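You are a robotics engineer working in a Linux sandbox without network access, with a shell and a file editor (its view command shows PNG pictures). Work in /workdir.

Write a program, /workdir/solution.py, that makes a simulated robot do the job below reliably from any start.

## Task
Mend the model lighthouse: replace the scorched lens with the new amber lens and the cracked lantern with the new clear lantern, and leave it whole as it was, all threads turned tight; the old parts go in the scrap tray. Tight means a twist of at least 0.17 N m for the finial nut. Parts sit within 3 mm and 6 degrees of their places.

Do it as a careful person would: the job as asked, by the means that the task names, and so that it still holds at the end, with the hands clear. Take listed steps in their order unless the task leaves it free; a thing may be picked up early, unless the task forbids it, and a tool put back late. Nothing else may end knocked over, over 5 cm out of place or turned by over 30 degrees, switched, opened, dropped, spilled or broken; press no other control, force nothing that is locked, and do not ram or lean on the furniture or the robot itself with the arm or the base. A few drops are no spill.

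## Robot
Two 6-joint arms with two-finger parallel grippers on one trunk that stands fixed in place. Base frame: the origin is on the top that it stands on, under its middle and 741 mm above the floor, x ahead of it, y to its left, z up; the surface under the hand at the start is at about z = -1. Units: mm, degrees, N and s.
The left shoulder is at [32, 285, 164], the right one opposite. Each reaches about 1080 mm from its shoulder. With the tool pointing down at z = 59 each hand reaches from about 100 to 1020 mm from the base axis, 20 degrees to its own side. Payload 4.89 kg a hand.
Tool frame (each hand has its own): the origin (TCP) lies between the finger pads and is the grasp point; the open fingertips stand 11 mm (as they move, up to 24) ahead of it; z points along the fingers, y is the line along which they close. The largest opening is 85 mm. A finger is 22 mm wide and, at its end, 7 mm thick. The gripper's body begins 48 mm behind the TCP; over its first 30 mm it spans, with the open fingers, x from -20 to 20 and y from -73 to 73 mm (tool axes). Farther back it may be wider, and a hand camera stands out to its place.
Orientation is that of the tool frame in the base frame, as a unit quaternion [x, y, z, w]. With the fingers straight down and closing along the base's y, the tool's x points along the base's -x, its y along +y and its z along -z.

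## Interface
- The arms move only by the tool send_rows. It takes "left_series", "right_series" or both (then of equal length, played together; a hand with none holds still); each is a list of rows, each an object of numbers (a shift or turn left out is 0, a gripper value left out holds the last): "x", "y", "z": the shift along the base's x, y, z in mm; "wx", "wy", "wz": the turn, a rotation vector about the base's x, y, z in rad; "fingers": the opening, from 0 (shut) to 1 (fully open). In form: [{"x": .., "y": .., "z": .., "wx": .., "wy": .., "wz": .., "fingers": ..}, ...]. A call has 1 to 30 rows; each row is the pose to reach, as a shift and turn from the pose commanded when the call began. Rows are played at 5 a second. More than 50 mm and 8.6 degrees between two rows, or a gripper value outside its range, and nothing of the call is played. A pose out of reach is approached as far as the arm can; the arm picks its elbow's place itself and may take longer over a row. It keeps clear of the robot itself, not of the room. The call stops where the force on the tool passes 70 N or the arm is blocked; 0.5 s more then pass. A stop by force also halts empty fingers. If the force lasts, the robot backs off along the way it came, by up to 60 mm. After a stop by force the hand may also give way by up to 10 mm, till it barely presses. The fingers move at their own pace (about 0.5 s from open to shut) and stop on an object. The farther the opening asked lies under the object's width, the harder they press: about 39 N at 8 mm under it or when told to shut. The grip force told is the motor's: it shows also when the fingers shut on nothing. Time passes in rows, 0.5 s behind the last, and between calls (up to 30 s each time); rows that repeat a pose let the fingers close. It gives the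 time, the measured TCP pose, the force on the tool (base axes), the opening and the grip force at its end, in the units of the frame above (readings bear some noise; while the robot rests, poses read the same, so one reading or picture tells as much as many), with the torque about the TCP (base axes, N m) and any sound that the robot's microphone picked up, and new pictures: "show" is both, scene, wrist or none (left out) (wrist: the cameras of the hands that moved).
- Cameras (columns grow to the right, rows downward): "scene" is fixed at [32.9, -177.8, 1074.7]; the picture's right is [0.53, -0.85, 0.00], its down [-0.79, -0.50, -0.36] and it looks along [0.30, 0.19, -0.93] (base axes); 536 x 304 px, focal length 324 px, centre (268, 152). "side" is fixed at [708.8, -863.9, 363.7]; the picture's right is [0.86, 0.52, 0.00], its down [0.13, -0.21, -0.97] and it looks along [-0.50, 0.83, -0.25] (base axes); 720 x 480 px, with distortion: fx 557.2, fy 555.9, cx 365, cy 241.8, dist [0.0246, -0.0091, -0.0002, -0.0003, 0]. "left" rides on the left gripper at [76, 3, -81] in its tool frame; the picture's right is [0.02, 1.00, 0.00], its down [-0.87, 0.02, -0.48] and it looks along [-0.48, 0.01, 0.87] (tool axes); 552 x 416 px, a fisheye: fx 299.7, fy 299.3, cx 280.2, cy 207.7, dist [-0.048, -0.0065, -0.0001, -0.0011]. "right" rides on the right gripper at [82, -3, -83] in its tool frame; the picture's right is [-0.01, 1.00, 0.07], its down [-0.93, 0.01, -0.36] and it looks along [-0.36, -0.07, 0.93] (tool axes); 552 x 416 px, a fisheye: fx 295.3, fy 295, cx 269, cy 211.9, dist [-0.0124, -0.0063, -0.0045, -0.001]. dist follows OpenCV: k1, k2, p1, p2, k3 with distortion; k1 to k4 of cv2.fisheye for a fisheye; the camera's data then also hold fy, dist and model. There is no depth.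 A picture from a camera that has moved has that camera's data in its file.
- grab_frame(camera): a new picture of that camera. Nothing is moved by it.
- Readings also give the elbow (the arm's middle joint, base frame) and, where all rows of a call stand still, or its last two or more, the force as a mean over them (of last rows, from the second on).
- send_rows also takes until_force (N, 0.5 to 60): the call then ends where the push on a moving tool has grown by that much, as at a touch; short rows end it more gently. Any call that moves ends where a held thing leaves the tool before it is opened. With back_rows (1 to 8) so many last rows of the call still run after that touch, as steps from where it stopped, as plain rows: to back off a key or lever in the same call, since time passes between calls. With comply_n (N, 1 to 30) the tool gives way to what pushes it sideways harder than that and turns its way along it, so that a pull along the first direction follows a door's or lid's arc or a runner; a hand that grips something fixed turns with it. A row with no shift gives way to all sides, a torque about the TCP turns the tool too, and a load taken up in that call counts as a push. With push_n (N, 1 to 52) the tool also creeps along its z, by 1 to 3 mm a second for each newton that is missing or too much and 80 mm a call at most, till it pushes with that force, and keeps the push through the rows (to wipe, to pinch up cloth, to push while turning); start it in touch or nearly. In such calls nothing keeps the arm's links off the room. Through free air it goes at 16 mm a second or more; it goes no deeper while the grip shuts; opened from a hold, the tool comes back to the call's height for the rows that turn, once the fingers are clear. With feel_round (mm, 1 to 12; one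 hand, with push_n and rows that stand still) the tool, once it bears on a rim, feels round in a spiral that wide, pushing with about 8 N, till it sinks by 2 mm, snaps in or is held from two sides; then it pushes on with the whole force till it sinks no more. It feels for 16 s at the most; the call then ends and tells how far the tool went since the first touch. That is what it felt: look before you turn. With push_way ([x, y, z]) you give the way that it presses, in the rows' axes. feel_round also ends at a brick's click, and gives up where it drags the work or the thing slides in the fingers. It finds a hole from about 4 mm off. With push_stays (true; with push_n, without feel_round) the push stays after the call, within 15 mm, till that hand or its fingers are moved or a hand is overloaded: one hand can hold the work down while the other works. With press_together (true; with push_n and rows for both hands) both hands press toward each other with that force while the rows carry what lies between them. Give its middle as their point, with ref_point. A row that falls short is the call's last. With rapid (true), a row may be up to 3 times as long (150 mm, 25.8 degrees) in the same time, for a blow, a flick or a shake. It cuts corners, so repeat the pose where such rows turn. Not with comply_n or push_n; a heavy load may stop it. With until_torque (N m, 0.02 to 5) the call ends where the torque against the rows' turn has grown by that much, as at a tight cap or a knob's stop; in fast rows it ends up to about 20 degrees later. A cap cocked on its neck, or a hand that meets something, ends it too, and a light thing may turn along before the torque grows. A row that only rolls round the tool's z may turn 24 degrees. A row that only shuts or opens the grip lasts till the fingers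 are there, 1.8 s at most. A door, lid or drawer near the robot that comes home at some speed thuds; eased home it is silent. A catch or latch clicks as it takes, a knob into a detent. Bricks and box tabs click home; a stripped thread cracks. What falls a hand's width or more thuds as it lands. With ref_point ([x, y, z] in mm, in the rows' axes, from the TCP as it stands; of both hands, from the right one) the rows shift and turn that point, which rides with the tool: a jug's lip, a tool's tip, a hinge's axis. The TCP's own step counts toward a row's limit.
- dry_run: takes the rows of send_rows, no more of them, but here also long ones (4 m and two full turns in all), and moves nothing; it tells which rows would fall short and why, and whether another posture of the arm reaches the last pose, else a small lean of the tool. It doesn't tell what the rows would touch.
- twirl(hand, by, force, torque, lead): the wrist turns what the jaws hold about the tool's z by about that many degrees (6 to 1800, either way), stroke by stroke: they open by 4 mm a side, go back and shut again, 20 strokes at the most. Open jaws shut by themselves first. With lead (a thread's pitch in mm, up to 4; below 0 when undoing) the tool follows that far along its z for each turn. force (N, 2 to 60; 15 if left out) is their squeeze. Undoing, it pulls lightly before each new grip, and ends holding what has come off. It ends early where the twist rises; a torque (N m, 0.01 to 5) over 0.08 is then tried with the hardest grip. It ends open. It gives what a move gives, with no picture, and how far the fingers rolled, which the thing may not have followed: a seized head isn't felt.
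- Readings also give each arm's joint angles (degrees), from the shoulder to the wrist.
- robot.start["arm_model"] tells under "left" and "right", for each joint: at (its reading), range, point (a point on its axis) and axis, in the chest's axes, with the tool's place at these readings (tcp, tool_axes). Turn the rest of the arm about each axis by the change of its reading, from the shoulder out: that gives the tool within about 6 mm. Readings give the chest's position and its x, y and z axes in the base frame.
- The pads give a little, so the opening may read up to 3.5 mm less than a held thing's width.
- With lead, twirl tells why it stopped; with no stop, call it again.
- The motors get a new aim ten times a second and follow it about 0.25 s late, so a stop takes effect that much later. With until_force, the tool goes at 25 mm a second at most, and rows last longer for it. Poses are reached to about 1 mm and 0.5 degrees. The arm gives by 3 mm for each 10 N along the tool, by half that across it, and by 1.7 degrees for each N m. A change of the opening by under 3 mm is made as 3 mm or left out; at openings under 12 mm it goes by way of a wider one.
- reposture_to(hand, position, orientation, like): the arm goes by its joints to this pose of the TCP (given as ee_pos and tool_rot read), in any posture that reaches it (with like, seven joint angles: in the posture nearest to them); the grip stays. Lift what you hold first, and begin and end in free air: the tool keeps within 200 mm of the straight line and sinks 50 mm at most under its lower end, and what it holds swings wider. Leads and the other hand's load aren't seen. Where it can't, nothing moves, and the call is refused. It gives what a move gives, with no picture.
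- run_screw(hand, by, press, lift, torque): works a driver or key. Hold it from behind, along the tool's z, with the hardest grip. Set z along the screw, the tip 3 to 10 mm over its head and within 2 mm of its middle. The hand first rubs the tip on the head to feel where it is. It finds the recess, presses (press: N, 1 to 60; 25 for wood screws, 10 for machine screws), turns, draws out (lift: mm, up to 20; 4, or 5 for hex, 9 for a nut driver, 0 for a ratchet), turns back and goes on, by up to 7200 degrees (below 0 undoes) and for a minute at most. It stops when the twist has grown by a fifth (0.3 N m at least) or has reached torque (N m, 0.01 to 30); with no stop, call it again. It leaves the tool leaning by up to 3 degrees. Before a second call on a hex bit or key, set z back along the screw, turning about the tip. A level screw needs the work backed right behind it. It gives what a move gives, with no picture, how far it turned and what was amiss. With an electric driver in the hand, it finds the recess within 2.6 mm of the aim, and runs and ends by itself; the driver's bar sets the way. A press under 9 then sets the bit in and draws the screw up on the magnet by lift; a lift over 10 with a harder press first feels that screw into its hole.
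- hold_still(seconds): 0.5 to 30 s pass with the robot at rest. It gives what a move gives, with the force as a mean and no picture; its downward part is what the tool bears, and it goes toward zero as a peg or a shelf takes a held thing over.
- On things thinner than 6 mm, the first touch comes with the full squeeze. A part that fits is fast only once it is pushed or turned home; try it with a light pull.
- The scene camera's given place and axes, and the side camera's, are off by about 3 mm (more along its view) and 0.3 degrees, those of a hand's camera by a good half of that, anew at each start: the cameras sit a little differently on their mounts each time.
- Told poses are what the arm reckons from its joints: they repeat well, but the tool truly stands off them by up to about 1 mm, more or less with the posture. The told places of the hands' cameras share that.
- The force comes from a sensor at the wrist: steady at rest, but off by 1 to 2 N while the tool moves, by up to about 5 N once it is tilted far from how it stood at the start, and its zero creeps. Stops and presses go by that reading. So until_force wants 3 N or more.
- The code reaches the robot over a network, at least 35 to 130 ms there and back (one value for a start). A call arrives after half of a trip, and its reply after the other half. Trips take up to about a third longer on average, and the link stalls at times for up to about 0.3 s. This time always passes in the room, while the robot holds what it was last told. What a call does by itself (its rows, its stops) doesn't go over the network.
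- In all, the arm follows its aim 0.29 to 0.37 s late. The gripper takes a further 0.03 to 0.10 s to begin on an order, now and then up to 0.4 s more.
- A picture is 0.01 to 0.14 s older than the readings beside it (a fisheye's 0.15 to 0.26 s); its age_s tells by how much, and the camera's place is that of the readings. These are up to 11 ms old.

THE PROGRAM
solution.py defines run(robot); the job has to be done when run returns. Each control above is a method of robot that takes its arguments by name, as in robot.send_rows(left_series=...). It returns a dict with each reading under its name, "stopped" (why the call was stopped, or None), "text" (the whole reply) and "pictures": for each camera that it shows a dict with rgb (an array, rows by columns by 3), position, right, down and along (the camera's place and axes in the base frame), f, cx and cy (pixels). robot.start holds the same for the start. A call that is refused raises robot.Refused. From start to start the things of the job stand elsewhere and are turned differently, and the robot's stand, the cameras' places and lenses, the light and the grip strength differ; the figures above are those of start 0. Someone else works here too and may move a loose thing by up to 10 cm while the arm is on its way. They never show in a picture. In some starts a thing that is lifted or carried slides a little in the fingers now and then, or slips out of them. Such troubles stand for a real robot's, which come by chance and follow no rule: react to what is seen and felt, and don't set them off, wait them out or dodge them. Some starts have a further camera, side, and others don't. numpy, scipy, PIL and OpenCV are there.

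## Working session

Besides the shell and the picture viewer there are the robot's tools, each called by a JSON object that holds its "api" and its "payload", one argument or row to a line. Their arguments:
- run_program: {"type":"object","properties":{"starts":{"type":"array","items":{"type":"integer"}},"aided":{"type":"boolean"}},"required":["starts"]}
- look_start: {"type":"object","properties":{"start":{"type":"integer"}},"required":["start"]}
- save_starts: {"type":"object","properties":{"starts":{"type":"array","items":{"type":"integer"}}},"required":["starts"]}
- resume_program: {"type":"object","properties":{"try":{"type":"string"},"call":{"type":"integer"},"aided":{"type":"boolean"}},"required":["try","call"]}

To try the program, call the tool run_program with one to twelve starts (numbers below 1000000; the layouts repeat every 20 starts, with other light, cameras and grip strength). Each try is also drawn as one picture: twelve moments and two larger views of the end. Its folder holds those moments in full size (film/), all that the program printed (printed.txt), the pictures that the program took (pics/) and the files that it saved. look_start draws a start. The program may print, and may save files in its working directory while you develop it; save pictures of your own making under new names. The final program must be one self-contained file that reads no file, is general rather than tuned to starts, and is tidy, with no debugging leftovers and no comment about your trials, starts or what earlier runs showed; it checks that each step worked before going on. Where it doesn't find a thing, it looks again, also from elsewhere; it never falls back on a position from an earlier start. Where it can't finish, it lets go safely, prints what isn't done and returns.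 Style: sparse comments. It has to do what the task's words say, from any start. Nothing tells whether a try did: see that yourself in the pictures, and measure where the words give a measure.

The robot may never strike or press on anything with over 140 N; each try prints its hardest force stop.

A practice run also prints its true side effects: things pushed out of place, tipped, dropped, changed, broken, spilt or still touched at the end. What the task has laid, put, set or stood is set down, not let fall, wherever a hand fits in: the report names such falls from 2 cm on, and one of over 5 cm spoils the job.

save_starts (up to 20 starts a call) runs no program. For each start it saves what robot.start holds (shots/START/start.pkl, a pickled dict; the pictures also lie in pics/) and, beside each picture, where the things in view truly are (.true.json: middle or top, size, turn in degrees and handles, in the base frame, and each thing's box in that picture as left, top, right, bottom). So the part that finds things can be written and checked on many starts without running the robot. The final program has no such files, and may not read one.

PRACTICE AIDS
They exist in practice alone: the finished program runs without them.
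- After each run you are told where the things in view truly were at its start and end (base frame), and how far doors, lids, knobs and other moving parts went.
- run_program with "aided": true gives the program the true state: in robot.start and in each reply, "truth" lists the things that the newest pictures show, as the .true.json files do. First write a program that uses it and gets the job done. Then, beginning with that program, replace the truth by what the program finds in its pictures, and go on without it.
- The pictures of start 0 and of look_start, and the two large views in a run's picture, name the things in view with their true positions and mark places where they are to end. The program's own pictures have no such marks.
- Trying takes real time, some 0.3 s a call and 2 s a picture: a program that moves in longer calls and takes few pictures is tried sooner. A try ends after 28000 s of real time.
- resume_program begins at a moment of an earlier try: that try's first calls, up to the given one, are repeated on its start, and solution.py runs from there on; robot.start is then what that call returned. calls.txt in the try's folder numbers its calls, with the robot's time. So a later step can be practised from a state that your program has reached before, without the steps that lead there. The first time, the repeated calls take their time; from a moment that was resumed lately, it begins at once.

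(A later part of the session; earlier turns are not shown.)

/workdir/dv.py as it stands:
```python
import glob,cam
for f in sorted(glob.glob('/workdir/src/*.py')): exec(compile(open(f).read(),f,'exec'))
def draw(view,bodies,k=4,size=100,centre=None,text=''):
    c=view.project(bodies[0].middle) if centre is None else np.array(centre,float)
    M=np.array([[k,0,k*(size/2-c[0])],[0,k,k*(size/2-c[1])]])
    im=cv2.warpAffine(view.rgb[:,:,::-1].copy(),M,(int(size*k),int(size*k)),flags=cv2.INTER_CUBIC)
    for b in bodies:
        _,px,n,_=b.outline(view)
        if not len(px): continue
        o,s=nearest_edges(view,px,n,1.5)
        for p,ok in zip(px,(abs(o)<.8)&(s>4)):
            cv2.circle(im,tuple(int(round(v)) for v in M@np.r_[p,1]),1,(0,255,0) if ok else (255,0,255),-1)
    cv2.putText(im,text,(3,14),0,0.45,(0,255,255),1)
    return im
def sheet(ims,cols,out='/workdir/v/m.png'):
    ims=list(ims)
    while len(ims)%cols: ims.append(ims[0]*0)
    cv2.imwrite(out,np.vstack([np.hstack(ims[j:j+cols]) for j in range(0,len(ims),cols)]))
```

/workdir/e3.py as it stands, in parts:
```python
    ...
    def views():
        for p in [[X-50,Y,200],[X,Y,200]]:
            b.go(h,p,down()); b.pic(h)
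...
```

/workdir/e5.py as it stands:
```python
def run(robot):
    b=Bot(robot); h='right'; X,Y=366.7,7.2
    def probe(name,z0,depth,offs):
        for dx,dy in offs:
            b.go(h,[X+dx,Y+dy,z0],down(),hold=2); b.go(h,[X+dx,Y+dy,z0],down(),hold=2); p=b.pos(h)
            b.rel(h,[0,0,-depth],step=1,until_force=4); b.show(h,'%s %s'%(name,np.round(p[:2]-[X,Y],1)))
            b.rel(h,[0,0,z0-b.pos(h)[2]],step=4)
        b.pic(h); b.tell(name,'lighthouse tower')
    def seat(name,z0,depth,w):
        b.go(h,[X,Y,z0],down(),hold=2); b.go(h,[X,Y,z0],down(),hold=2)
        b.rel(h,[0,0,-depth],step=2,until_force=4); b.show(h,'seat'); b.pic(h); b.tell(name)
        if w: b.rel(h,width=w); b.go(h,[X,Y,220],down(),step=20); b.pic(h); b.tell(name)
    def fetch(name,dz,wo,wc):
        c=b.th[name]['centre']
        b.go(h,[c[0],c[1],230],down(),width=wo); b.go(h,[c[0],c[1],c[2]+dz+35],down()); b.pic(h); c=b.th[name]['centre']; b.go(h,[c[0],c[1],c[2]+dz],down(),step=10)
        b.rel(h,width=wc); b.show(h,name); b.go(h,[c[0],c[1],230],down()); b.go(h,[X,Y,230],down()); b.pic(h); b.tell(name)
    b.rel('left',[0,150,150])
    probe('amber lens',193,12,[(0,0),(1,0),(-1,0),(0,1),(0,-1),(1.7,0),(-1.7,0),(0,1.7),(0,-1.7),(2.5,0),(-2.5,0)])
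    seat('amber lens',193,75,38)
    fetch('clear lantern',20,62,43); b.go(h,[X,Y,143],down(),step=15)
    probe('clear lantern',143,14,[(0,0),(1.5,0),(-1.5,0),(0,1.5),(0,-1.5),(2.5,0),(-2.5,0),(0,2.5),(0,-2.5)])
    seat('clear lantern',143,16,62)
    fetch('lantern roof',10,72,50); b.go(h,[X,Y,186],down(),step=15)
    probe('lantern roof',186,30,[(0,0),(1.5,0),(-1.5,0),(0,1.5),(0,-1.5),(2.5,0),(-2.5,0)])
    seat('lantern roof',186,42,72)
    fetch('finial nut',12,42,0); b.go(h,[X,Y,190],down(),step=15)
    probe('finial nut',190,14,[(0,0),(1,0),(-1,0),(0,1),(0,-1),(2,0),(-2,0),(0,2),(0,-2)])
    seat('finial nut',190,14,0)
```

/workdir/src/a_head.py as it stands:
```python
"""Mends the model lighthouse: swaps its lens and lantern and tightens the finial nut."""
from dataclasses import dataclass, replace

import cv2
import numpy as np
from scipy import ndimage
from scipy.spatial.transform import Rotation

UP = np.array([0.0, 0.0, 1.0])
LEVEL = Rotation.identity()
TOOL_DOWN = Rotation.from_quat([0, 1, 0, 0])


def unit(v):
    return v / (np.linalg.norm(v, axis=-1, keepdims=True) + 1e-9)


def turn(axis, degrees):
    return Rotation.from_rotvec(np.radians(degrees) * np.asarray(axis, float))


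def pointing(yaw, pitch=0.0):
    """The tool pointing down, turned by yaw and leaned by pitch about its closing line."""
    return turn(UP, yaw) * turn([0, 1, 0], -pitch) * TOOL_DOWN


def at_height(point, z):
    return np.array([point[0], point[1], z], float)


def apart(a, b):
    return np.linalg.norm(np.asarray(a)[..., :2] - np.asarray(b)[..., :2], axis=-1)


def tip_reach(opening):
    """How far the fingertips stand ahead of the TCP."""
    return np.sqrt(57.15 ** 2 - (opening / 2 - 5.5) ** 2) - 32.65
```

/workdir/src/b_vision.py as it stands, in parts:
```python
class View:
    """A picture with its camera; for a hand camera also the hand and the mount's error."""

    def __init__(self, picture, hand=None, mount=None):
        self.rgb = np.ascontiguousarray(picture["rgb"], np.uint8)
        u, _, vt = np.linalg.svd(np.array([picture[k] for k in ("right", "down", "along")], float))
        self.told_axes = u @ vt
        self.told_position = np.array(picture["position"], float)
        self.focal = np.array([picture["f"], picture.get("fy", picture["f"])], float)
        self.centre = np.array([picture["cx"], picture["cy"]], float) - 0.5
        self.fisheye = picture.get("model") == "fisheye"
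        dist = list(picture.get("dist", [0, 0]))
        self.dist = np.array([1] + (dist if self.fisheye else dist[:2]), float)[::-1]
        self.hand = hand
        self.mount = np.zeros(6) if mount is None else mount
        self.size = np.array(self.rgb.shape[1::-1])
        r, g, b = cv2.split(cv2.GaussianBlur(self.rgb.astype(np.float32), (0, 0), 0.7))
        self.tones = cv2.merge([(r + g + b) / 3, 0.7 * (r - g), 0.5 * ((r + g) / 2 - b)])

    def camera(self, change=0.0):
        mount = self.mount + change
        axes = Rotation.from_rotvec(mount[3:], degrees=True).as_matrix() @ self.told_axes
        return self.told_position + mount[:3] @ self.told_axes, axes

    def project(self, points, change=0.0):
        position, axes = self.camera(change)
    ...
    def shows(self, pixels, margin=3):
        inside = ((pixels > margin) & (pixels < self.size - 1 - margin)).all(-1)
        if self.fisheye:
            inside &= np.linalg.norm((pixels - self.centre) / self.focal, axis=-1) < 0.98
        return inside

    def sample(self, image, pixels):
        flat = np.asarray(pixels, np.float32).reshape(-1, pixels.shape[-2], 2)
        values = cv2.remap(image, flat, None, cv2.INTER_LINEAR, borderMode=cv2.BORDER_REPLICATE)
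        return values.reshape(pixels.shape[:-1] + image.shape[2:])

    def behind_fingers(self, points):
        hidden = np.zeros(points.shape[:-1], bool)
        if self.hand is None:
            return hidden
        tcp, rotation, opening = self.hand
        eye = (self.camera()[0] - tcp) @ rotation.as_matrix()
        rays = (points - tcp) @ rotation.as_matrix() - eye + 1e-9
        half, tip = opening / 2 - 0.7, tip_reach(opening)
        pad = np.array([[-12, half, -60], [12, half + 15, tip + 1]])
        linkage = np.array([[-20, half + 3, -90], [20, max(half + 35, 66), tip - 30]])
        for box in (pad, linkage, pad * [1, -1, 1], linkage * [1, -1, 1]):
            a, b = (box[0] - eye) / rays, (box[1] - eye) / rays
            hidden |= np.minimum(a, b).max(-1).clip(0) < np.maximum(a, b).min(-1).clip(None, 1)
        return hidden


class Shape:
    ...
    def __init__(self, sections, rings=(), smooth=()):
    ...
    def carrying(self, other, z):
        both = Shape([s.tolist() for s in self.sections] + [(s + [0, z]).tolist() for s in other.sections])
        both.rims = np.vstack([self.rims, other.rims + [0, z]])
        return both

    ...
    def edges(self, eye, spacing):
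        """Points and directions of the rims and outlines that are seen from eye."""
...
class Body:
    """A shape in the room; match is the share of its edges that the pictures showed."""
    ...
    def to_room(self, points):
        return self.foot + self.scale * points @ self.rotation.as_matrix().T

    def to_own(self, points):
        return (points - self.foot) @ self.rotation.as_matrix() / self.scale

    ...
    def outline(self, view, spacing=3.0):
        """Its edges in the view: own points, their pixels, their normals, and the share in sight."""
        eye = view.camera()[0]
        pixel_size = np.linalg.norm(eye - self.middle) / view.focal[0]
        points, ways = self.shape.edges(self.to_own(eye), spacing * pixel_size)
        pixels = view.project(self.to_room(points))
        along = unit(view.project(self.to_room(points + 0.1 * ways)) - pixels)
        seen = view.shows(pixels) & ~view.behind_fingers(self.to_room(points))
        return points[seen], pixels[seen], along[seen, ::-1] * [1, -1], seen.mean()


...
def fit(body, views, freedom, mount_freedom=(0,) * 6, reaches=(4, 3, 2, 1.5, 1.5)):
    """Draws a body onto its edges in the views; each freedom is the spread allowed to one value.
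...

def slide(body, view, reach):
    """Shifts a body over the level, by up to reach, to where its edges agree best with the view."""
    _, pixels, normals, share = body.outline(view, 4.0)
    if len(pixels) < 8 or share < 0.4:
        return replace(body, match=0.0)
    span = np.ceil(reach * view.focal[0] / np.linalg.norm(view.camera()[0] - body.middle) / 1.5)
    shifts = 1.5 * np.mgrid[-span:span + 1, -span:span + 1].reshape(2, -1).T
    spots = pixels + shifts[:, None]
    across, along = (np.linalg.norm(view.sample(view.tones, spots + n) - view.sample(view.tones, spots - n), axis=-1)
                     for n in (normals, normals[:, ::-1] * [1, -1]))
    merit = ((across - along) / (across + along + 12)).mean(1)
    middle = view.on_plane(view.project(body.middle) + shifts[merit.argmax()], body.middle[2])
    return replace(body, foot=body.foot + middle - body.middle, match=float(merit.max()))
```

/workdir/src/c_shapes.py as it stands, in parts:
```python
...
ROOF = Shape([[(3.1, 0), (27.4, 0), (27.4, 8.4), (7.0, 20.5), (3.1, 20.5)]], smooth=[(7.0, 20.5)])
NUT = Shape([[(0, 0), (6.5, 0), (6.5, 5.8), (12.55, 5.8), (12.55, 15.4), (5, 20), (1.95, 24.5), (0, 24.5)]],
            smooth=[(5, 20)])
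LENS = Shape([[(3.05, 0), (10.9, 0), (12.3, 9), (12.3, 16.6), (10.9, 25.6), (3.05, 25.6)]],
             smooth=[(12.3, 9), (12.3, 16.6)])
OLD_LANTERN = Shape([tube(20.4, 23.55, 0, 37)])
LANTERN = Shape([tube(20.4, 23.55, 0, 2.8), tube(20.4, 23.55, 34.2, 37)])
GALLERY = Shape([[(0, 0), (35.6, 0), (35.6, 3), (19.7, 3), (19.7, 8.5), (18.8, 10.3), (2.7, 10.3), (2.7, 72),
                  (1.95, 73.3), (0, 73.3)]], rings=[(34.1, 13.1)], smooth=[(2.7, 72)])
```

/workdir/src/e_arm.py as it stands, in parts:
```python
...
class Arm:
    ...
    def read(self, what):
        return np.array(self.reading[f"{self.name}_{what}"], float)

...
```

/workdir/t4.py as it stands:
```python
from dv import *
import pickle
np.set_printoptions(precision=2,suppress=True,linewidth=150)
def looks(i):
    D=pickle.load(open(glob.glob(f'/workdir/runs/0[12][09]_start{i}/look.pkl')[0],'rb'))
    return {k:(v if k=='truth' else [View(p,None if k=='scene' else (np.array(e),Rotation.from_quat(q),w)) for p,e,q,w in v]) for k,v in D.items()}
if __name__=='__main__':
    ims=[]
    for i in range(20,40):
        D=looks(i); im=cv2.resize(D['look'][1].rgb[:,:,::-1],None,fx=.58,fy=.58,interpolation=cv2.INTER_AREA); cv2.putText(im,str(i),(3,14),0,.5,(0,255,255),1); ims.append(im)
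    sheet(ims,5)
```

View /workdir/v/m.png

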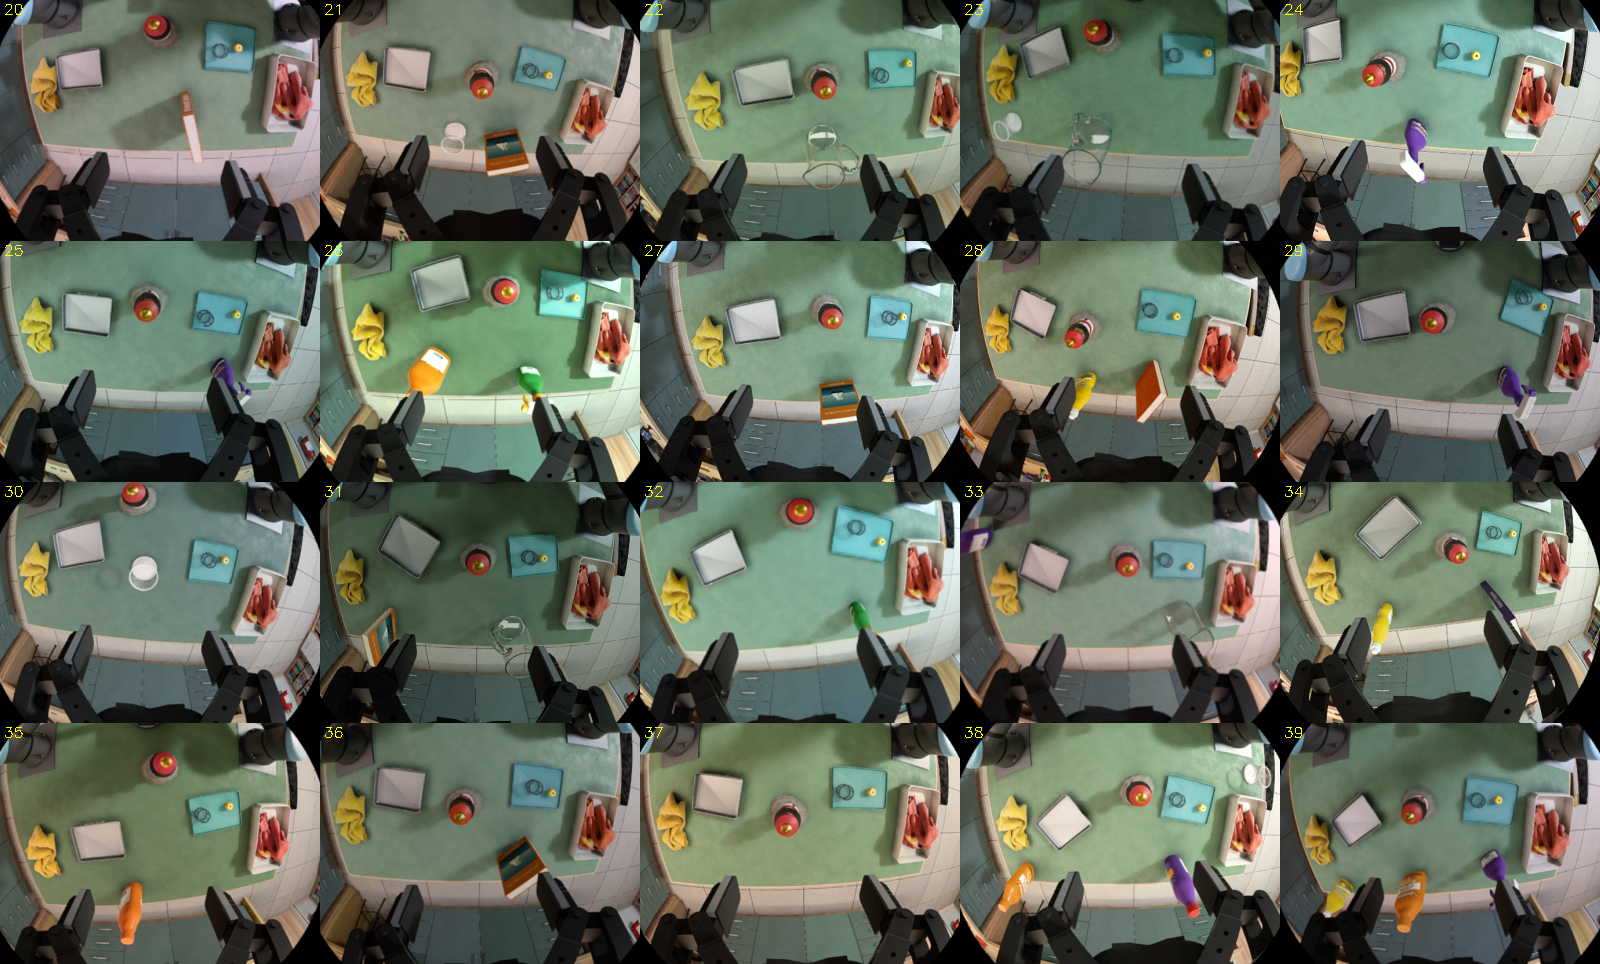

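```bash
cd /workdir && cat > t5.py <<'EOF'
from t4 import *
def tint(view):
    l=np.log(cv2.GaussianBlur(view.rgb.astype(np.float32),(0,0),.8)+12)
    return cv2.merge([l[...,0]-l[...,1],l[...,2]-l[...,1],l.mean(-1)])
S={}
G=np.stack(np.meshgrid(np.arange(150,520,8.),np.arange(-300,300,8.),[-5.],indexing='ij'),-1)[:,:,0]
for i in range(20,40):
    D=looks(i); T=D['truth']
    for v in D['look']+D['tower']:
        t=tint(v); px=v.project(G); ok=v.shows(px)&~v.behind_fingers(G); tb=np.median(v.sample(t,px)[ok],0)
        if v is D['look'][0]: tb0=tb
        S.setdefault('table abs',[]).append(tb); S.setdefault('table drift',[]).append(tb-tb0)
        for n,dz,r in [('lantern roof',0,21),('finial nut',5,6),('amber lens',3,4),('scrap tray',-8,30),('spares tray',0,50),('polishing cloth',0,20),('red t-shirt',10,25)]:
            if n not in T: continue
            a=np.linspace(0,6.28,24); P=np.array(T[n]['centre'])+np.c_[r*np.cos(a),r*np.sin(a),0*a+dz]; p=v.project(P)
            if v.shows(p).all() and not v.behind_fingers(P).any():
                c=np.median(v.sample(t,p),0); S.setdefault(n,[]).append(c-tb); S.setdefault(n+' abs',[]).append(c)
for n,v in S.items():
    q=np.percentile(v,[0,5,50,95,100],axis=0).T
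    print(f'{n:20s}',len(v),'r/g',q[0],'b/g',q[1],'L',q[2])
EOF
python3 t5.py
```

```text
table abs            80 r/g [-0.3  -0.27 -0.16 -0.08 -0.07] b/g [-0.31 -0.28 -0.15 -0.09 -0.06] L [4.45 4.72 4.93 5.1  5.16]
table drift          80 r/g [-0.   -0.    0.    0.01  0.01] b/g [-0.02 -0.01 -0.    0.    0.  ] L [-0.11 -0.07  0.    0.1   0.25]
lantern roof         79 r/g [0.86 0.92 1.07 1.29 1.45] b/g [-0.33 -0.28 -0.02  0.23  0.37] L [-0.76 -0.59 -0.39 -0.22 -0.19]
lantern roof abs     79 r/g [0.65 0.75 0.91 1.11 1.18] b/g [-0.46 -0.41 -0.17  0.07  0.09] L [3.98 4.17 4.52 4.73 4.79]
finial nut           80 r/g [0.29 0.32 0.43 0.53 0.56] b/g [-1.55 -1.38 -0.96 -0.59 -0.44] L [-0.81 -0.67 -0.44 -0.17 -0.11]
finial nut abs       80 r/g [0.07 0.12 0.26 0.4  0.42] b/g [-1.73 -1.53 -1.13 -0.73 -0.55] L [3.97 4.1  4.48 4.74 4.97]
amber lens           80 r/g [0.17 0.2  0.26 0.35 0.4 ] b/g [-0.98 -0.77 -0.45 -0.15 -0.12] L [-0.13 -0.06  0.26  0.45  0.56]
amber lens abs       80 r/g [-0.02 -0.    0.1   0.19  0.26] b/g [-1.11 -1.   -0.6  -0.42 -0.35] L [4.33 4.8  5.2  5.38 5.41]
scrap tray           77 r/g [0.1  0.14 0.19 0.25 0.26] b/g [0.05 0.06 0.14 0.21 0.24] L [-0.    0.11  0.3   0.46  0.55]
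scrap tray abs       77 r/g [-0.12 -0.07  0.04  0.1   0.12] b/g [-0.1  -0.1  -0.04  0.03  0.04] L [4.56 4.91 5.22 5.43 5.55]
spares tray          78 r/g [-0.34 -0.31 -0.21 -0.11 -0.11] b/g [0.08 0.12 0.17 0.23 0.24] L [-0.14 -0.02  0.15  0.3   0.39]
spares tray abs      78 r/g [-0.56 -0.52 -0.39 -0.25 -0.23] b/g [-0.09 -0.08  0.01  0.06  0.07] L [4.6  4.75 5.09 5.26 5.33]
red t-shirt          4 r/g [0.9  0.94 1.14 1.17 1.18] b/g [-0.2  -0.2  -0.18 -0.11 -0.1 ] L [-1.08 -1.06 -0.94 -0.34 -0.24]
red t-shirt abs      4 r/g [0.66 0.7  0.9  0.93 0.94] b/g [-0.32 -0.31 -0.3  -0.24 -0.23] L [4.09 4.1  4.15 4.77 4.87]
```

```bash
cd /workdir && python3 - <<'EOF'
s=open('/workdir/src/b_vision.py').read()
s=s.replace('''    def __init__(self, picture, hand=None, mount=None):
        self.rgb''','''    def __init__(self, picture, hand, mount, ground=None):
        self.rgb''')
s=s.replace('''        self.hand = hand
        self.mount = np.zeros(6) if mount is None else mount
''','''        self.hand, self.mount = hand, mount
''')
s=s.replace('''0.5 * ((r + g) / 2 - b)])
''','''0.5 * ((r + g) / 2 - b)])
        tint = cv2.merge([np.log((r + 12) / (g + 12)), np.log((b + 12) / (g + 12))])
        if ground is None:
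            colours, seen = self.from_above(tint, 0)
            ground = np.median(colours[seen & (apart(CELLS, [330, 0]) < 280)], axis=0)
        self.ground = ground
        self.redder, self.bluer = cv2.split(tint - ground)
''')
s=s.replace('''    def behind_fingers(self, points):
        hidden = np.zeros(points.shape[:-1], bool)
        if self.hand is None:
            return hidden
''','''    def from_above(self, image, z, held=0.0):
        """The image laid onto the cells of the table at a height, and which of them are in sight."""
        points = CELLS + z * UP
        pixels = self.project(points)
        return self.sample(image, pixels), self.shows(pixels) & ~self.behind_fingers(points, held)

    def behind_fingers(self, points, held=0.0):
        hidden = np.zeros(points.shape[:-1], bool)
''')
s=s.replace('''        for box in (pad, linkage, pad * [1, -1, 1], linkage * [1, -1, 1]):
''','''        load = [np.array([[-held, -held, -2], [held, held, tip + 12]])] if held else []
        for box in [pad, linkage, pad * [1, -1, 1], linkage * [1, -1, 1]] + load:
''')
open('/workdir/src/b_vision.py','w').write(s)
s=open('/workdir/src/a_head.py').read()
s=s.replace('''TOOL_DOWN = Rotation.from_quat([0, 1, 0, 0])
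''','''TOOL_DOWN = Rotation.from_quat([0, 1, 0, 0])
CELL = 4.0
CELLS = np.mgrid[40:720:CELL, -640:640:CELL, 0:1].transpose(1, 2, 3, 0)[:, :, 0]
''').replace('''def tip_reach''','''def ramp(x, low, high):
    return np.clip((x - low) / (high - low), 0, 1)


def tip_reach''')
open('/workdir/src/a_head.py','w').write(s)
s=open('/workdir/t4.py').read()
s=s.replace("""    return {k:(v if k=='truth' else [View(p,None if k=='scene' else (np.array(e),Rotation.from_quat(q),w)) for p,e,q,w in v]) for k,v in D.items()}""",
"""    del D['scene']; p,e,q,w=D['look'][0]; g=View(p,(np.array(e),Rotation.from_quat(q),w),np.zeros(6)).ground
    return {k:(v if k=='truth' else [View(p,(np.array(e),Rotation.from_quat(q),w),np.zeros(6),g) for p,e,q,w in v]) for k,v in D.items()}""")
open('/workdir/t4.py','w').write(s)
EOF
cat > src/d_cues.py <<'EOF'
# Cues: how much each pixel looks like a thing, with colours taken against the table's.
def red(view):
    return ramp(view.redder, 0.55, 0.75) * ramp(view.bluer, -0.6, -0.4)


def warm(view):
    return ramp(view.redder - view.bluer, 0.3, 0.5)


def yellow(view):
    return warm(view) * ramp(view.redder, 0.75, 0.6) * ramp(view.bluer, 0, -0.15)


def brown(view):
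    return warm(view) * ramp(view.redder, 0.45, 0.6)


def wiry(view):
    lines = cv2.morphologyEx(np.log(view.tones[..., 0] + 12), cv2.MORPH_BLACKHAT, np.ones((9, 9), np.uint8))
    return cv2.dilate(ramp(lines, 0.12, 0.35), np.ones((3, 3), np.uint8)) * (1 - warm(view))


def grey(view):
    return ramp(view.redder, 0.07, 0.13) * ramp(view.redder, 0.45, 0.35) * ramp(view.bluer, -0.02, 0.04)


def teal(view):
    return ramp(view.bluer - view.redder, 0.12, 0.2) * ramp(view.redder, 0, -0.06) * ramp(view.bluer, 0, 0.05)


def bare(view):
    light = np.log(view.tones[..., 0] + 12)
    rough = cv2.blur(np.abs(light - cv2.GaussianBlur(light, (0, 0), 2)), (3, 3))
    return ramp(np.abs(view.redder), 0.16, 0.12) * ramp(np.abs(view.bluer), 0.22, 0.18) * ramp(rough, 0.035, 0.02)


def blend(views, cue, z, held=0.0):
    """A cue over the table's cells, as a mean over the views, and where it was seen."""
    values, seen = map(np.array, zip(*(view.from_above(cue(view), z, held) for view in views)))
    return ((values * seen).sum(0) / np.maximum(seen.sum(0), 1)).astype(np.float32), seen.any(0)


def spots(views, cue, radius, z, count=8):
    """Places at a height where a cue stands out as a blob, each with its contrast."""
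    values, _ = blend(views, cue, z)
    inner, outer = (ndimage.gaussian_filter(values, k * radius / CELL) for k in (0.55, 1.5))
    contrast = inner - 1.3 * outer
    peaks = (contrast == ndimage.maximum_filter(contrast, int(2 * radius / CELL))) & (contrast > 0.08)
    return sorted(zip(CELLS[peaks] + z * UP, contrast[peaks]), key=lambda spot: -spot[1])[:count]


@dataclass(frozen=True, eq=False)
class Tray:
    centre: np.ndarray
    heading: float
    HALF = np.array([90.0, 68.0])

    def spot(self, along, across=0.0):
        return self.centre + turn(UP, self.heading).apply([along, across, 0])

    def margin(self, points):
        """How far points lie inside its rim."""
        own = (points - self.centre) @ turn(UP, self.heading).as_matrix()
        return (self.HALF - np.abs(own[..., :2])).min(-1)


def find_tray(views, cue, rim, held=0.0, near=None):
    values, seen = blend(views, cue, rim, held)
    votes = ((2 * values - 1) * seen).astype(np.float32)
    window = CELLS[:71, :71] - CELLS[35, 35]
    best, tray = 0.5, None
    for heading in range(0, 180, 6):
        margin = Tray(np.zeros(3), heading).margin(window)
        inside, around = ramp(margin, -4, 10), ramp(margin, 4, -10) * (margin > -28)
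        merit = cv2.filter2D(votes, -1, 0.6 * inside / inside.sum() - 0.4 * around / around.sum(),
                             borderType=cv2.BORDER_CONSTANT)
        if near is not None:
            merit *= apart(CELLS, near) < 140
        if merit.max() > best:
            best, tray = merit.max(), Tray(CELLS.reshape(-1, 3)[merit.argmax()], heading)
    return tray


EOF
cat > t6.py <<'EOF'
from t4 import *
import time
ims=[]
for i in range(20,40):
    D=looks(i); T=D['truth']; vs=D['look']; t0=time.time(); out=f'{i} '
    def rank(sp,n):
        d=[apart(p,T[n]['centre']) for p,c in sp]; k=int(np.argmin(d)) if d else -1
        return f'{n[:5]} #{k} d{d[k]:.0f} c{sp[k][1]:.2f}/{max([c for j,(p,c) in enumerate(sp) if j!=k]+[0]):.2f} | ' if d else 'none | '
    out+=rank(spots(vs,red,27,135),'lantern roof')+rank(spots(vs,yellow,12,14),'amber lens')+rank(spots(vs,wiry,23,18),'clear lantern')
    for cue,z,n in((grey,20,'scrap tray'),(teal,6,'spares tray')):
        t=find_tray(vs,cue,z); out+=f"{n[:5]} d{apart(t.centre,T[n]['centre']):.0f} a{(t.heading-T[n]['yaw']+90)%180-90:.0f} " if t else 'none '
        t=find_tray(D['tower'],cue,z); out+=f"({apart(t.centre,T[n]['centre']):.0f}) " if t else '(none) '
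    print(out,'%.1fs'%(time.time()-t0))
    b,seen=blend(vs,bare,-5); im=vs[1].from_above(vs[1].rgb,-5)[0][:,:,::-1].copy(); im[b<.55]//=3; im[b<.55,2]+=90
    cv2.putText(im,str(i),(3,14),0,.5,(0,255,255),1); ims.append(im)
sheet(ims,4)
EOF
python3 t6.py
```

```text
20 lante #0 d11 c0.35/0.20 | amber #0 d5 c0.53/0.32 | clear #0 d204 c0.39/0.28 | scrap d12 a3 (8) spare d4 a-3 (5)  0.8s
21 lante #0 d11 c0.39/0.20 | amber #0 d4 c0.51/0.43 | clear #7 d268 c0.23/0.33 | scrap d4 a1 (1) spare d4 a3 (4)  0.8s
22 lante #0 d10 c0.38/0.21 | amber #0 d4 c0.52/0.33 | clear #0 d261 c0.33/0.29 | scrap d4 a-1 (7) spare d3 a0 (3)  0.8s
23 lante #0 d9 c0.37/0.22 | amber #0 d2 c0.51/0.32 | clear #4 d241 c0.24/0.30 | scrap d4 a1 (6) spare d3 a0 (1)  0.8s
24 lante #0 d9 c0.40/0.33 | amber #0 d1 c0.54/0.27 | clear #4 d259 c0.23/0.32 | scrap d7 a4 (5) spare d3 a0 (1)  0.8s
25 lante #0 d13 c0.36/0.20 | amber #0 d2 c0.51/0.32 | clear #1 d190 c0.37/0.39 | scrap d4 a0 (2) spare d2 a1 (5)  0.8s
26 lante #0 d8 c0.33/0.21 | amber #0 d10 c0.39/0.36 | clear #0 d207 c0.33/0.31 | scrap d3 a-2 (3) spare d4 a-2 (4)  0.8s
27 lante #0 d11 c0.36/0.22 | amber #0 d4 c0.51/0.30 | clear #2 d339 c0.30/0.32 | scrap d4 a1 (0) spare d4 a2 (1)  0.8s
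28 lante #0 d8 c0.43/0.26 | amber #0 d2 c0.52/0.46 | clear #6 d346 c0.27/0.34 | scrap d2 a3 (2) spare d3 a-3 (8)  0.8s
29 lante #0 d9 c0.34/0.25 | amber #0 d4 c0.50/0.31 | clear #0 d260 c0.37/0.32 | scrap d3 a-2 (4) spare d8 a3 (12)  0.8s
30 lante #0 d12 c0.34/0.22 | amber #0 d5 c0.52/0.27 | clear #6 d316 c0.22/0.33 | scrap d3 a-3 (8) spare d5 a1 (21)  0.8s
31 lante #0 d8 c0.37/0.22 | amber #0 d6 c0.53/0.32 | clear #0 d270 c0.33/0.30 | scrap d7 a0 (2) spare d5 a-3 (5)  0.8s
32 lante #0 d3 c0.35/0.23 | amber #0 d4 c0.51/0.27 | clear #0 d225 c0.34/0.32 | scrap d4 a2 (5) spare d6 a2 (1)  0.8s
33 lante #0 d7 c0.34/0.30 | amber #0 d1 c0.51/0.35 | clear #7 d288 c0.23/0.34 | scrap d3 a3 (4) spare d2 a-2 (4)  0.8s
34 lante #0 d13 c0.33/0.21 | amber #0 d10 c0.40/0.34 | clear #5 d188 c0.27/0.36 | scrap d6 a-2 (9) spare d3 a2 (3)  0.8s
35 lante #0 d5 c0.38/0.24 | amber #0 d1 c0.52/0.27 | clear #6 d316 c0.25/0.35 | scrap d1 a0 (664) spare d4 a0 (4)  0.8s
36 lante #0 d11 c0.35/0.28 | amber #0 d4 c0.53/0.31 | clear #4 d247 c0.25/0.32 | scrap d1 a0 (4) spare d5 a2 (8)  0.8s
37 lante #0 d12 c0.40/0.18 | amber #0 d8 c0.43/0.30 | clear #0 d301 c0.33/0.31 | scrap d4 a1 (1) spare d3 a-2 (3)  0.8s
38 lante #0 d12 c0.33/0.22 | amber #0 d11 c0.35/0.31 | clear #3 d222 c0.28/0.37 | scrap d6 a-1 (6) spare d3 a1 (5)  0.8s
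39 lante #0 d10 c0.39/0.24 | amber #0 d2 c0.54/0.22 | clear #5 d201 c0.28/0.36 | scrap d4 a-2 (7) spare d5 a-3 (4)  0.8s
```

View /workdir/v/m.png

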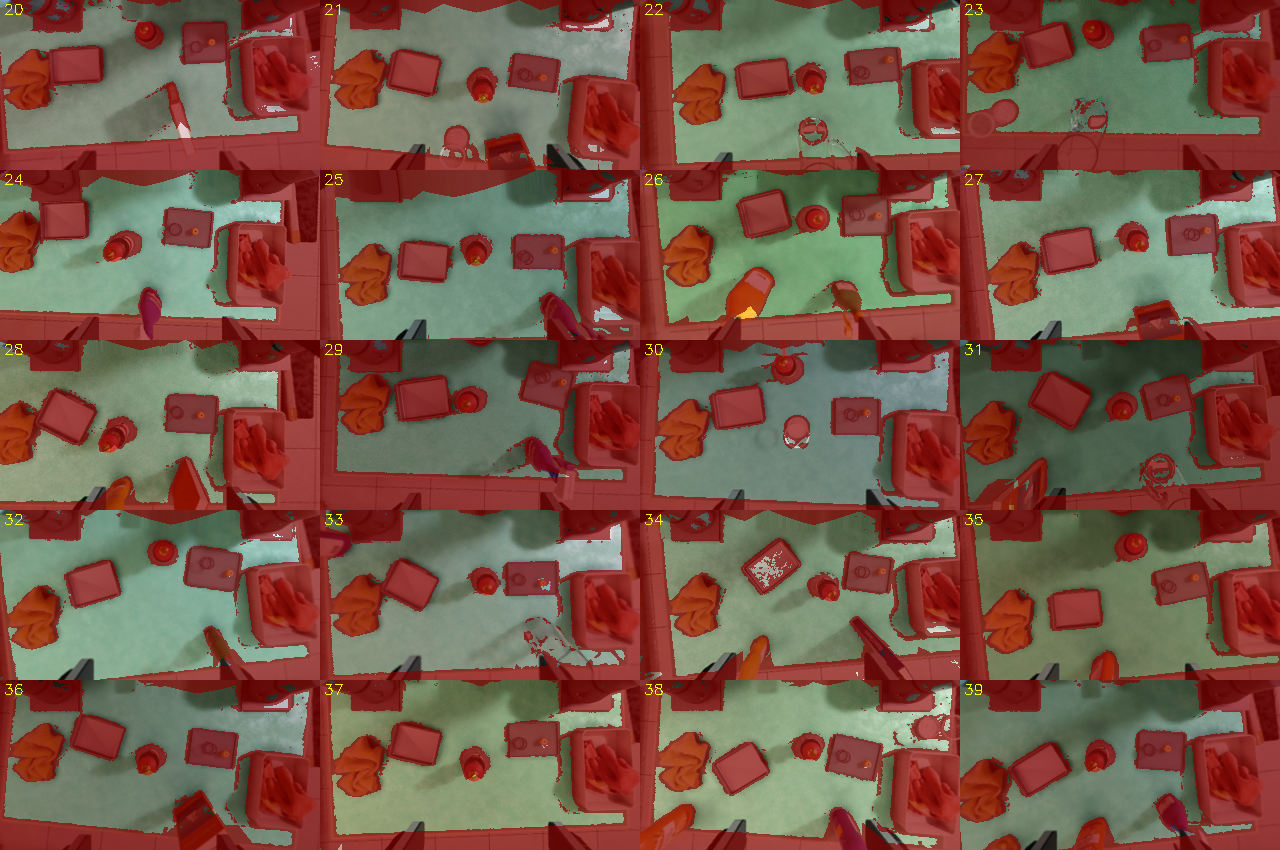

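```bash
cd /workdir && python3 - <<'EOF'
s=open('/workdir/src/b_vision.py').read()
s=s[:s.index('def slide(')]+'''def slide(body, views, reach):
    """Shifts a body over the level, by up to reach, to where its edges agree best with the views."""
    outlines = [(view, *body.outline(view, 3.5)) for view in views]
    outlines = [o for o in outlines if len(o[1]) >= 8 and o[4] > 0.3]
    if not outlines:
        return replace(body, match=0.0)
    step = 1.5 * min(view.pixel_size(body.middle) for view, *_ in outlines)
    shifts = np.mgrid[-reach:reach:step, -reach:reach:step, 0:1].reshape(3, -1).T
    shifts = shifts[apart(shifts, [0, 0]) <= reach]
    merit = 0
    for view, points, _, normals, _ in outlines:
        few = slice(None, None, len(points) // 150 + 1)
        grain = view.sample(view.grain, view.project(body.to_room(points[few]) + shifts[:, None]))
        x, y = normals[few].T
        merit += (grain * np.c_[x * x - y * y, 2 * x * y]).sum(-1).mean(1) / len(outlines)
    return replace(body, foot=body.foot + shifts[merit.argmax()], match=float(merit.max()))


'''
s=s.replace('''        pixel_size = np.linalg.norm(eye - self.middle) / view.focal[0]
        points, ways = self.shape.edges(self.to_own(eye), spacing * pixel_size)
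''','''        points, ways = self.shape.edges(self.to_own(eye), spacing * view.pixel_size(self.middle))
''')
s=s.replace('''    def camera(self, change=0.0):
''','''    @cached_property
    def grain(self):
        """Each pixel's edge direction as a doubled angle, up to 1 long where the edge is clear."""
        x, y = (cv2.Sobel(self.tones, -1, *way, scale=0.25) for way in ((1, 0), (0, 1)))
        xx, yy, xy = ((a * b).sum(-1) for a, b in ((x, x), (y, y), (x, y)))
        strength = np.sqrt(xx + yy) + 1e-3
        return cv2.merge([xx - yy, 2 * xy]) / (strength * (strength + 12))[..., None]

    def pixel_size(self, point):
        return np.linalg.norm(self.told_position - point) / self.focal[0]

    def camera(self, change=0.0):
''')
s=s.replace('''        flat = np.asarray(pixels, np.float32).reshape(-1, pixels.shape[-2], 2)
        values = cv2.remap(image, flat, None, cv2.INTER_LINEAR, borderMode=cv2.BORDER_REPLICATE)
        return values.reshape(pixels.shape[:-1] + image.shape[2:])
''','''        flat = np.asarray(pixels, np.float32).reshape(-1, pixels.shape[-2], 2)
        values = [cv2.remap(image, block, None, cv2.INTER_LINEAR, borderMode=cv2.BORDER_REPLICATE)
                  for block in np.array_split(flat, len(flat) // 30000 + 1)]
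        return np.vstack(values).reshape(pixels.shape[:-1] + image.shape[2:])
''')
open('/workdir/src/b_vision.py','w').write(s)
s=open('/workdir/src/a_head.py').read()
s=s.replace("from dataclasses import dataclass, replace\n","from dataclasses import dataclass, replace\nfrom functools import cached_property\n")
open('/workdir/src/a_head.py','w').write(s)
EOF
cat > t7.py <<'EOF'
from t4 import *
import time
ims=[]; TOP=ROOF.carrying(NUT,20.5)
WHOLE=GALLERY.carrying(OLD_LANTERN,3).carrying(TOP,40.3)
for i in range(20,40):
    D=looks(i); T=D['truth']; vs=D['look']; t0=time.time(); out=f'{i} '
    t=find_tray(vs,teal,6)
    for sh,n in((LANTERN,'clear lantern'),(LENS,'amber lens')):
        b=slide(Body(sh,at_height(t.centre,-1),.98),vs,95); out+=f"{n[:5]} d{apart(b.foot,T[n]['centre']):.0f} m{b.match:.2f} "
    b=slide(Body(LANTERN,at_height(find_tray(vs,grey,20).centre,-1),.98),vs,120); out+=f"false {b.match:.2f} "
    sp=spots(vs,red,27,135,4); ms=[]
    for p,c in sp:
        b=slide(Body(WHOLE,at_height(p,86),.98),vs,20); b2,_=fit(b,vs,(3,3,5,0,0,2)); ms.append((b,b2))
    b,b2=ms[0]; out+=f"tower d{apart(b2.foot,T['finial nut']['centre']):.0f} "+' '.join(f'{a.match:.2f}/{b.match:.2f}' for a,b in ms)
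    b=slide(b2,D['tower'],12); b,_=fit(b,D['tower']+vs,(3,3,5,0,0,2),(2,2,2,.2,.2,.2)); out+=f" | {b.foot-np.r_[T['finial nut']['centre'][:2],T['lantern roof']['foot_top_z'][0]-40.3*b.scale]} s{b.scale:.3f} {T['lighthouse tower']['size'][2]/166:.3f} m{b.match:.2f}"
    print(out,'%.1fs'%(time.time()-t0)); ims.append(draw(D['tower'][0],[b],2,150,text=str(i)))
sheet(ims[:10],5)
EOF
python3 t7.py
```

```text
20 clear d5 m0.45 amber d3 m0.56 false 0.19 tower d3 0.55/0.66 0.10/0.27 0.12/0.34 | [ 0.63 -2.85  0.18] s0.936 0.946 m0.71 1.1s
21 clear d4 m0.42 amber d4 m0.58 false 0.20 tower d2 0.57/0.72 0.10/0.28 0.14/0.37 | [ 0.35 -1.83 -0.15] s0.998 1.000 m0.76 1.1s
22 clear d2 m0.47 amber d1 m0.56 false 0.17 tower d1 0.60/0.73 0.10/0.25 0.12/0.38 0.13/0.34 | [ 1.16 -2.27  0.11] s0.974 0.982 m0.68 1.1s
23 clear d2 m0.42 amber d2 m0.50 false 0.15 tower d1 0.54/0.62 0.08/0.27 0.12/0.32 | [-0.97 -2.61  3.08] s0.969 0.982 m0.59 1.0s
24 clear d3 m0.54 amber d4 m0.58 false 0.17 tower d4 0.55/0.59 0.14/0.27 0.09/0.28 | [ 2.49  0.5  -4.41] s1.021 1.012 m0.65 1.0s
25 clear d3 m0.42 amber d2 m0.55 false 0.17 tower d2 0.55/0.62 0.10/0.27 0.10/0.24 | [ 1.7  -2.06  2.84] s1.009 1.012 m0.60 1.1s
26 clear d4 m0.45 amber d6 m0.49 false 0.19 tower d4 0.58/0.73 0.09/0.25 0.18/0.37 | [ 0.04 -1.17 -1.25] s0.998 0.994 m0.67 1.1s
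27 clear d3 m0.51 amber d4 m0.54 false 0.18 tower d2 0.62/0.80 0.09/0.30 0.15/0.43 | [-0.08 -0.32 -0.83] s0.986 0.988 m0.80 1.1s
28 clear d2 m0.49 amber d1 m0.65 false 0.16 tower d2 0.58/0.74 0.13/0.34 | [ 1.42 -1.37 -0.99] s0.975 0.982 m0.77 1.0s
29 clear d3 m0.37 amber d4 m0.52 false 0.17 tower d3 0.59/0.75 0.09/0.30 0.12/0.22 0.19/0.38 | [ 3.37 -2.68 -1.76] s1.014 1.012 m0.79 1.1s
30 clear d3 m0.44 amber d2 m0.59 false 0.17 tower d1 0.59/0.65 0.11/0.35 | [-0.82 -3.71 -0.46] s0.984 0.988 m0.70 1.0s
31 clear d3 m0.45 amber d6 m0.50 false 0.16 tower d3 0.53/0.77 0.07/0.26 0.12/0.37 | [ 2.49 -1.94  2.74] s0.972 0.976 m0.63 1.1s
32 clear d7 m0.49 amber d6 m0.54 false 0.18 tower d3 0.58/0.64 0.13/0.26 0.21/0.31 0.18/0.28 | [-1.49 -0.17  4.29] s0.967 0.976 m0.65 1.3s
33 clear d3 m0.43 amber d3 m0.51 false 0.15 tower d2 0.58/0.67 0.12/0.20 0.17/0.12 0.09/0.25 | [ 2.42 -0.88 -1.55] s0.942 0.952 m0.60 1.1s
34 clear d0 m0.53 amber d1 m0.58 false 0.16 tower d1 0.49/0.77 0.15/0.36 | [-0.43 -1.74  1.48] s0.939 0.940 m0.75 1.0s
35 clear d3 m0.47 amber d4 m0.60 false 0.17 tower d2 0.62/0.74 0.10/0.27 0.10/0.32 0.00/0.12 | [ 1.29 -1.04  2.36] s0.981 0.982 m0.66 1.1s
36 clear d3 m0.43 amber d4 m0.57 false 0.17 tower d2 0.60/0.70 0.10/0.23 0.14/0.29 | [ 2.44 -3.29  0.76] s0.975 0.982 m0.72 1.1s
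37 clear d2 m0.51 amber d1 m0.64 false 0.19 tower d1 0.60/0.78 0.09/0.34 | [-0.4 -0.3 -0.1] s0.996 1.000 m0.76 1.0s
38 clear d3 m0.45 amber d1 m0.52 false 0.16 tower d1 0.60/0.73 0.14/0.37 0.05/0.16 0.11/0.13 | [ 1.01 -1.86 -2.36] s0.982 0.982 m0.67 1.1s
39 clear d4 m0.45 amber d1 m0.65 false 0.17 tower d2 0.57/0.73 0.10/0.18 0.11/0.28 0.12/0.35 | [-0.53 -2.29 -0.3 ] s0.963 0.970 m0.71 1.1s
```

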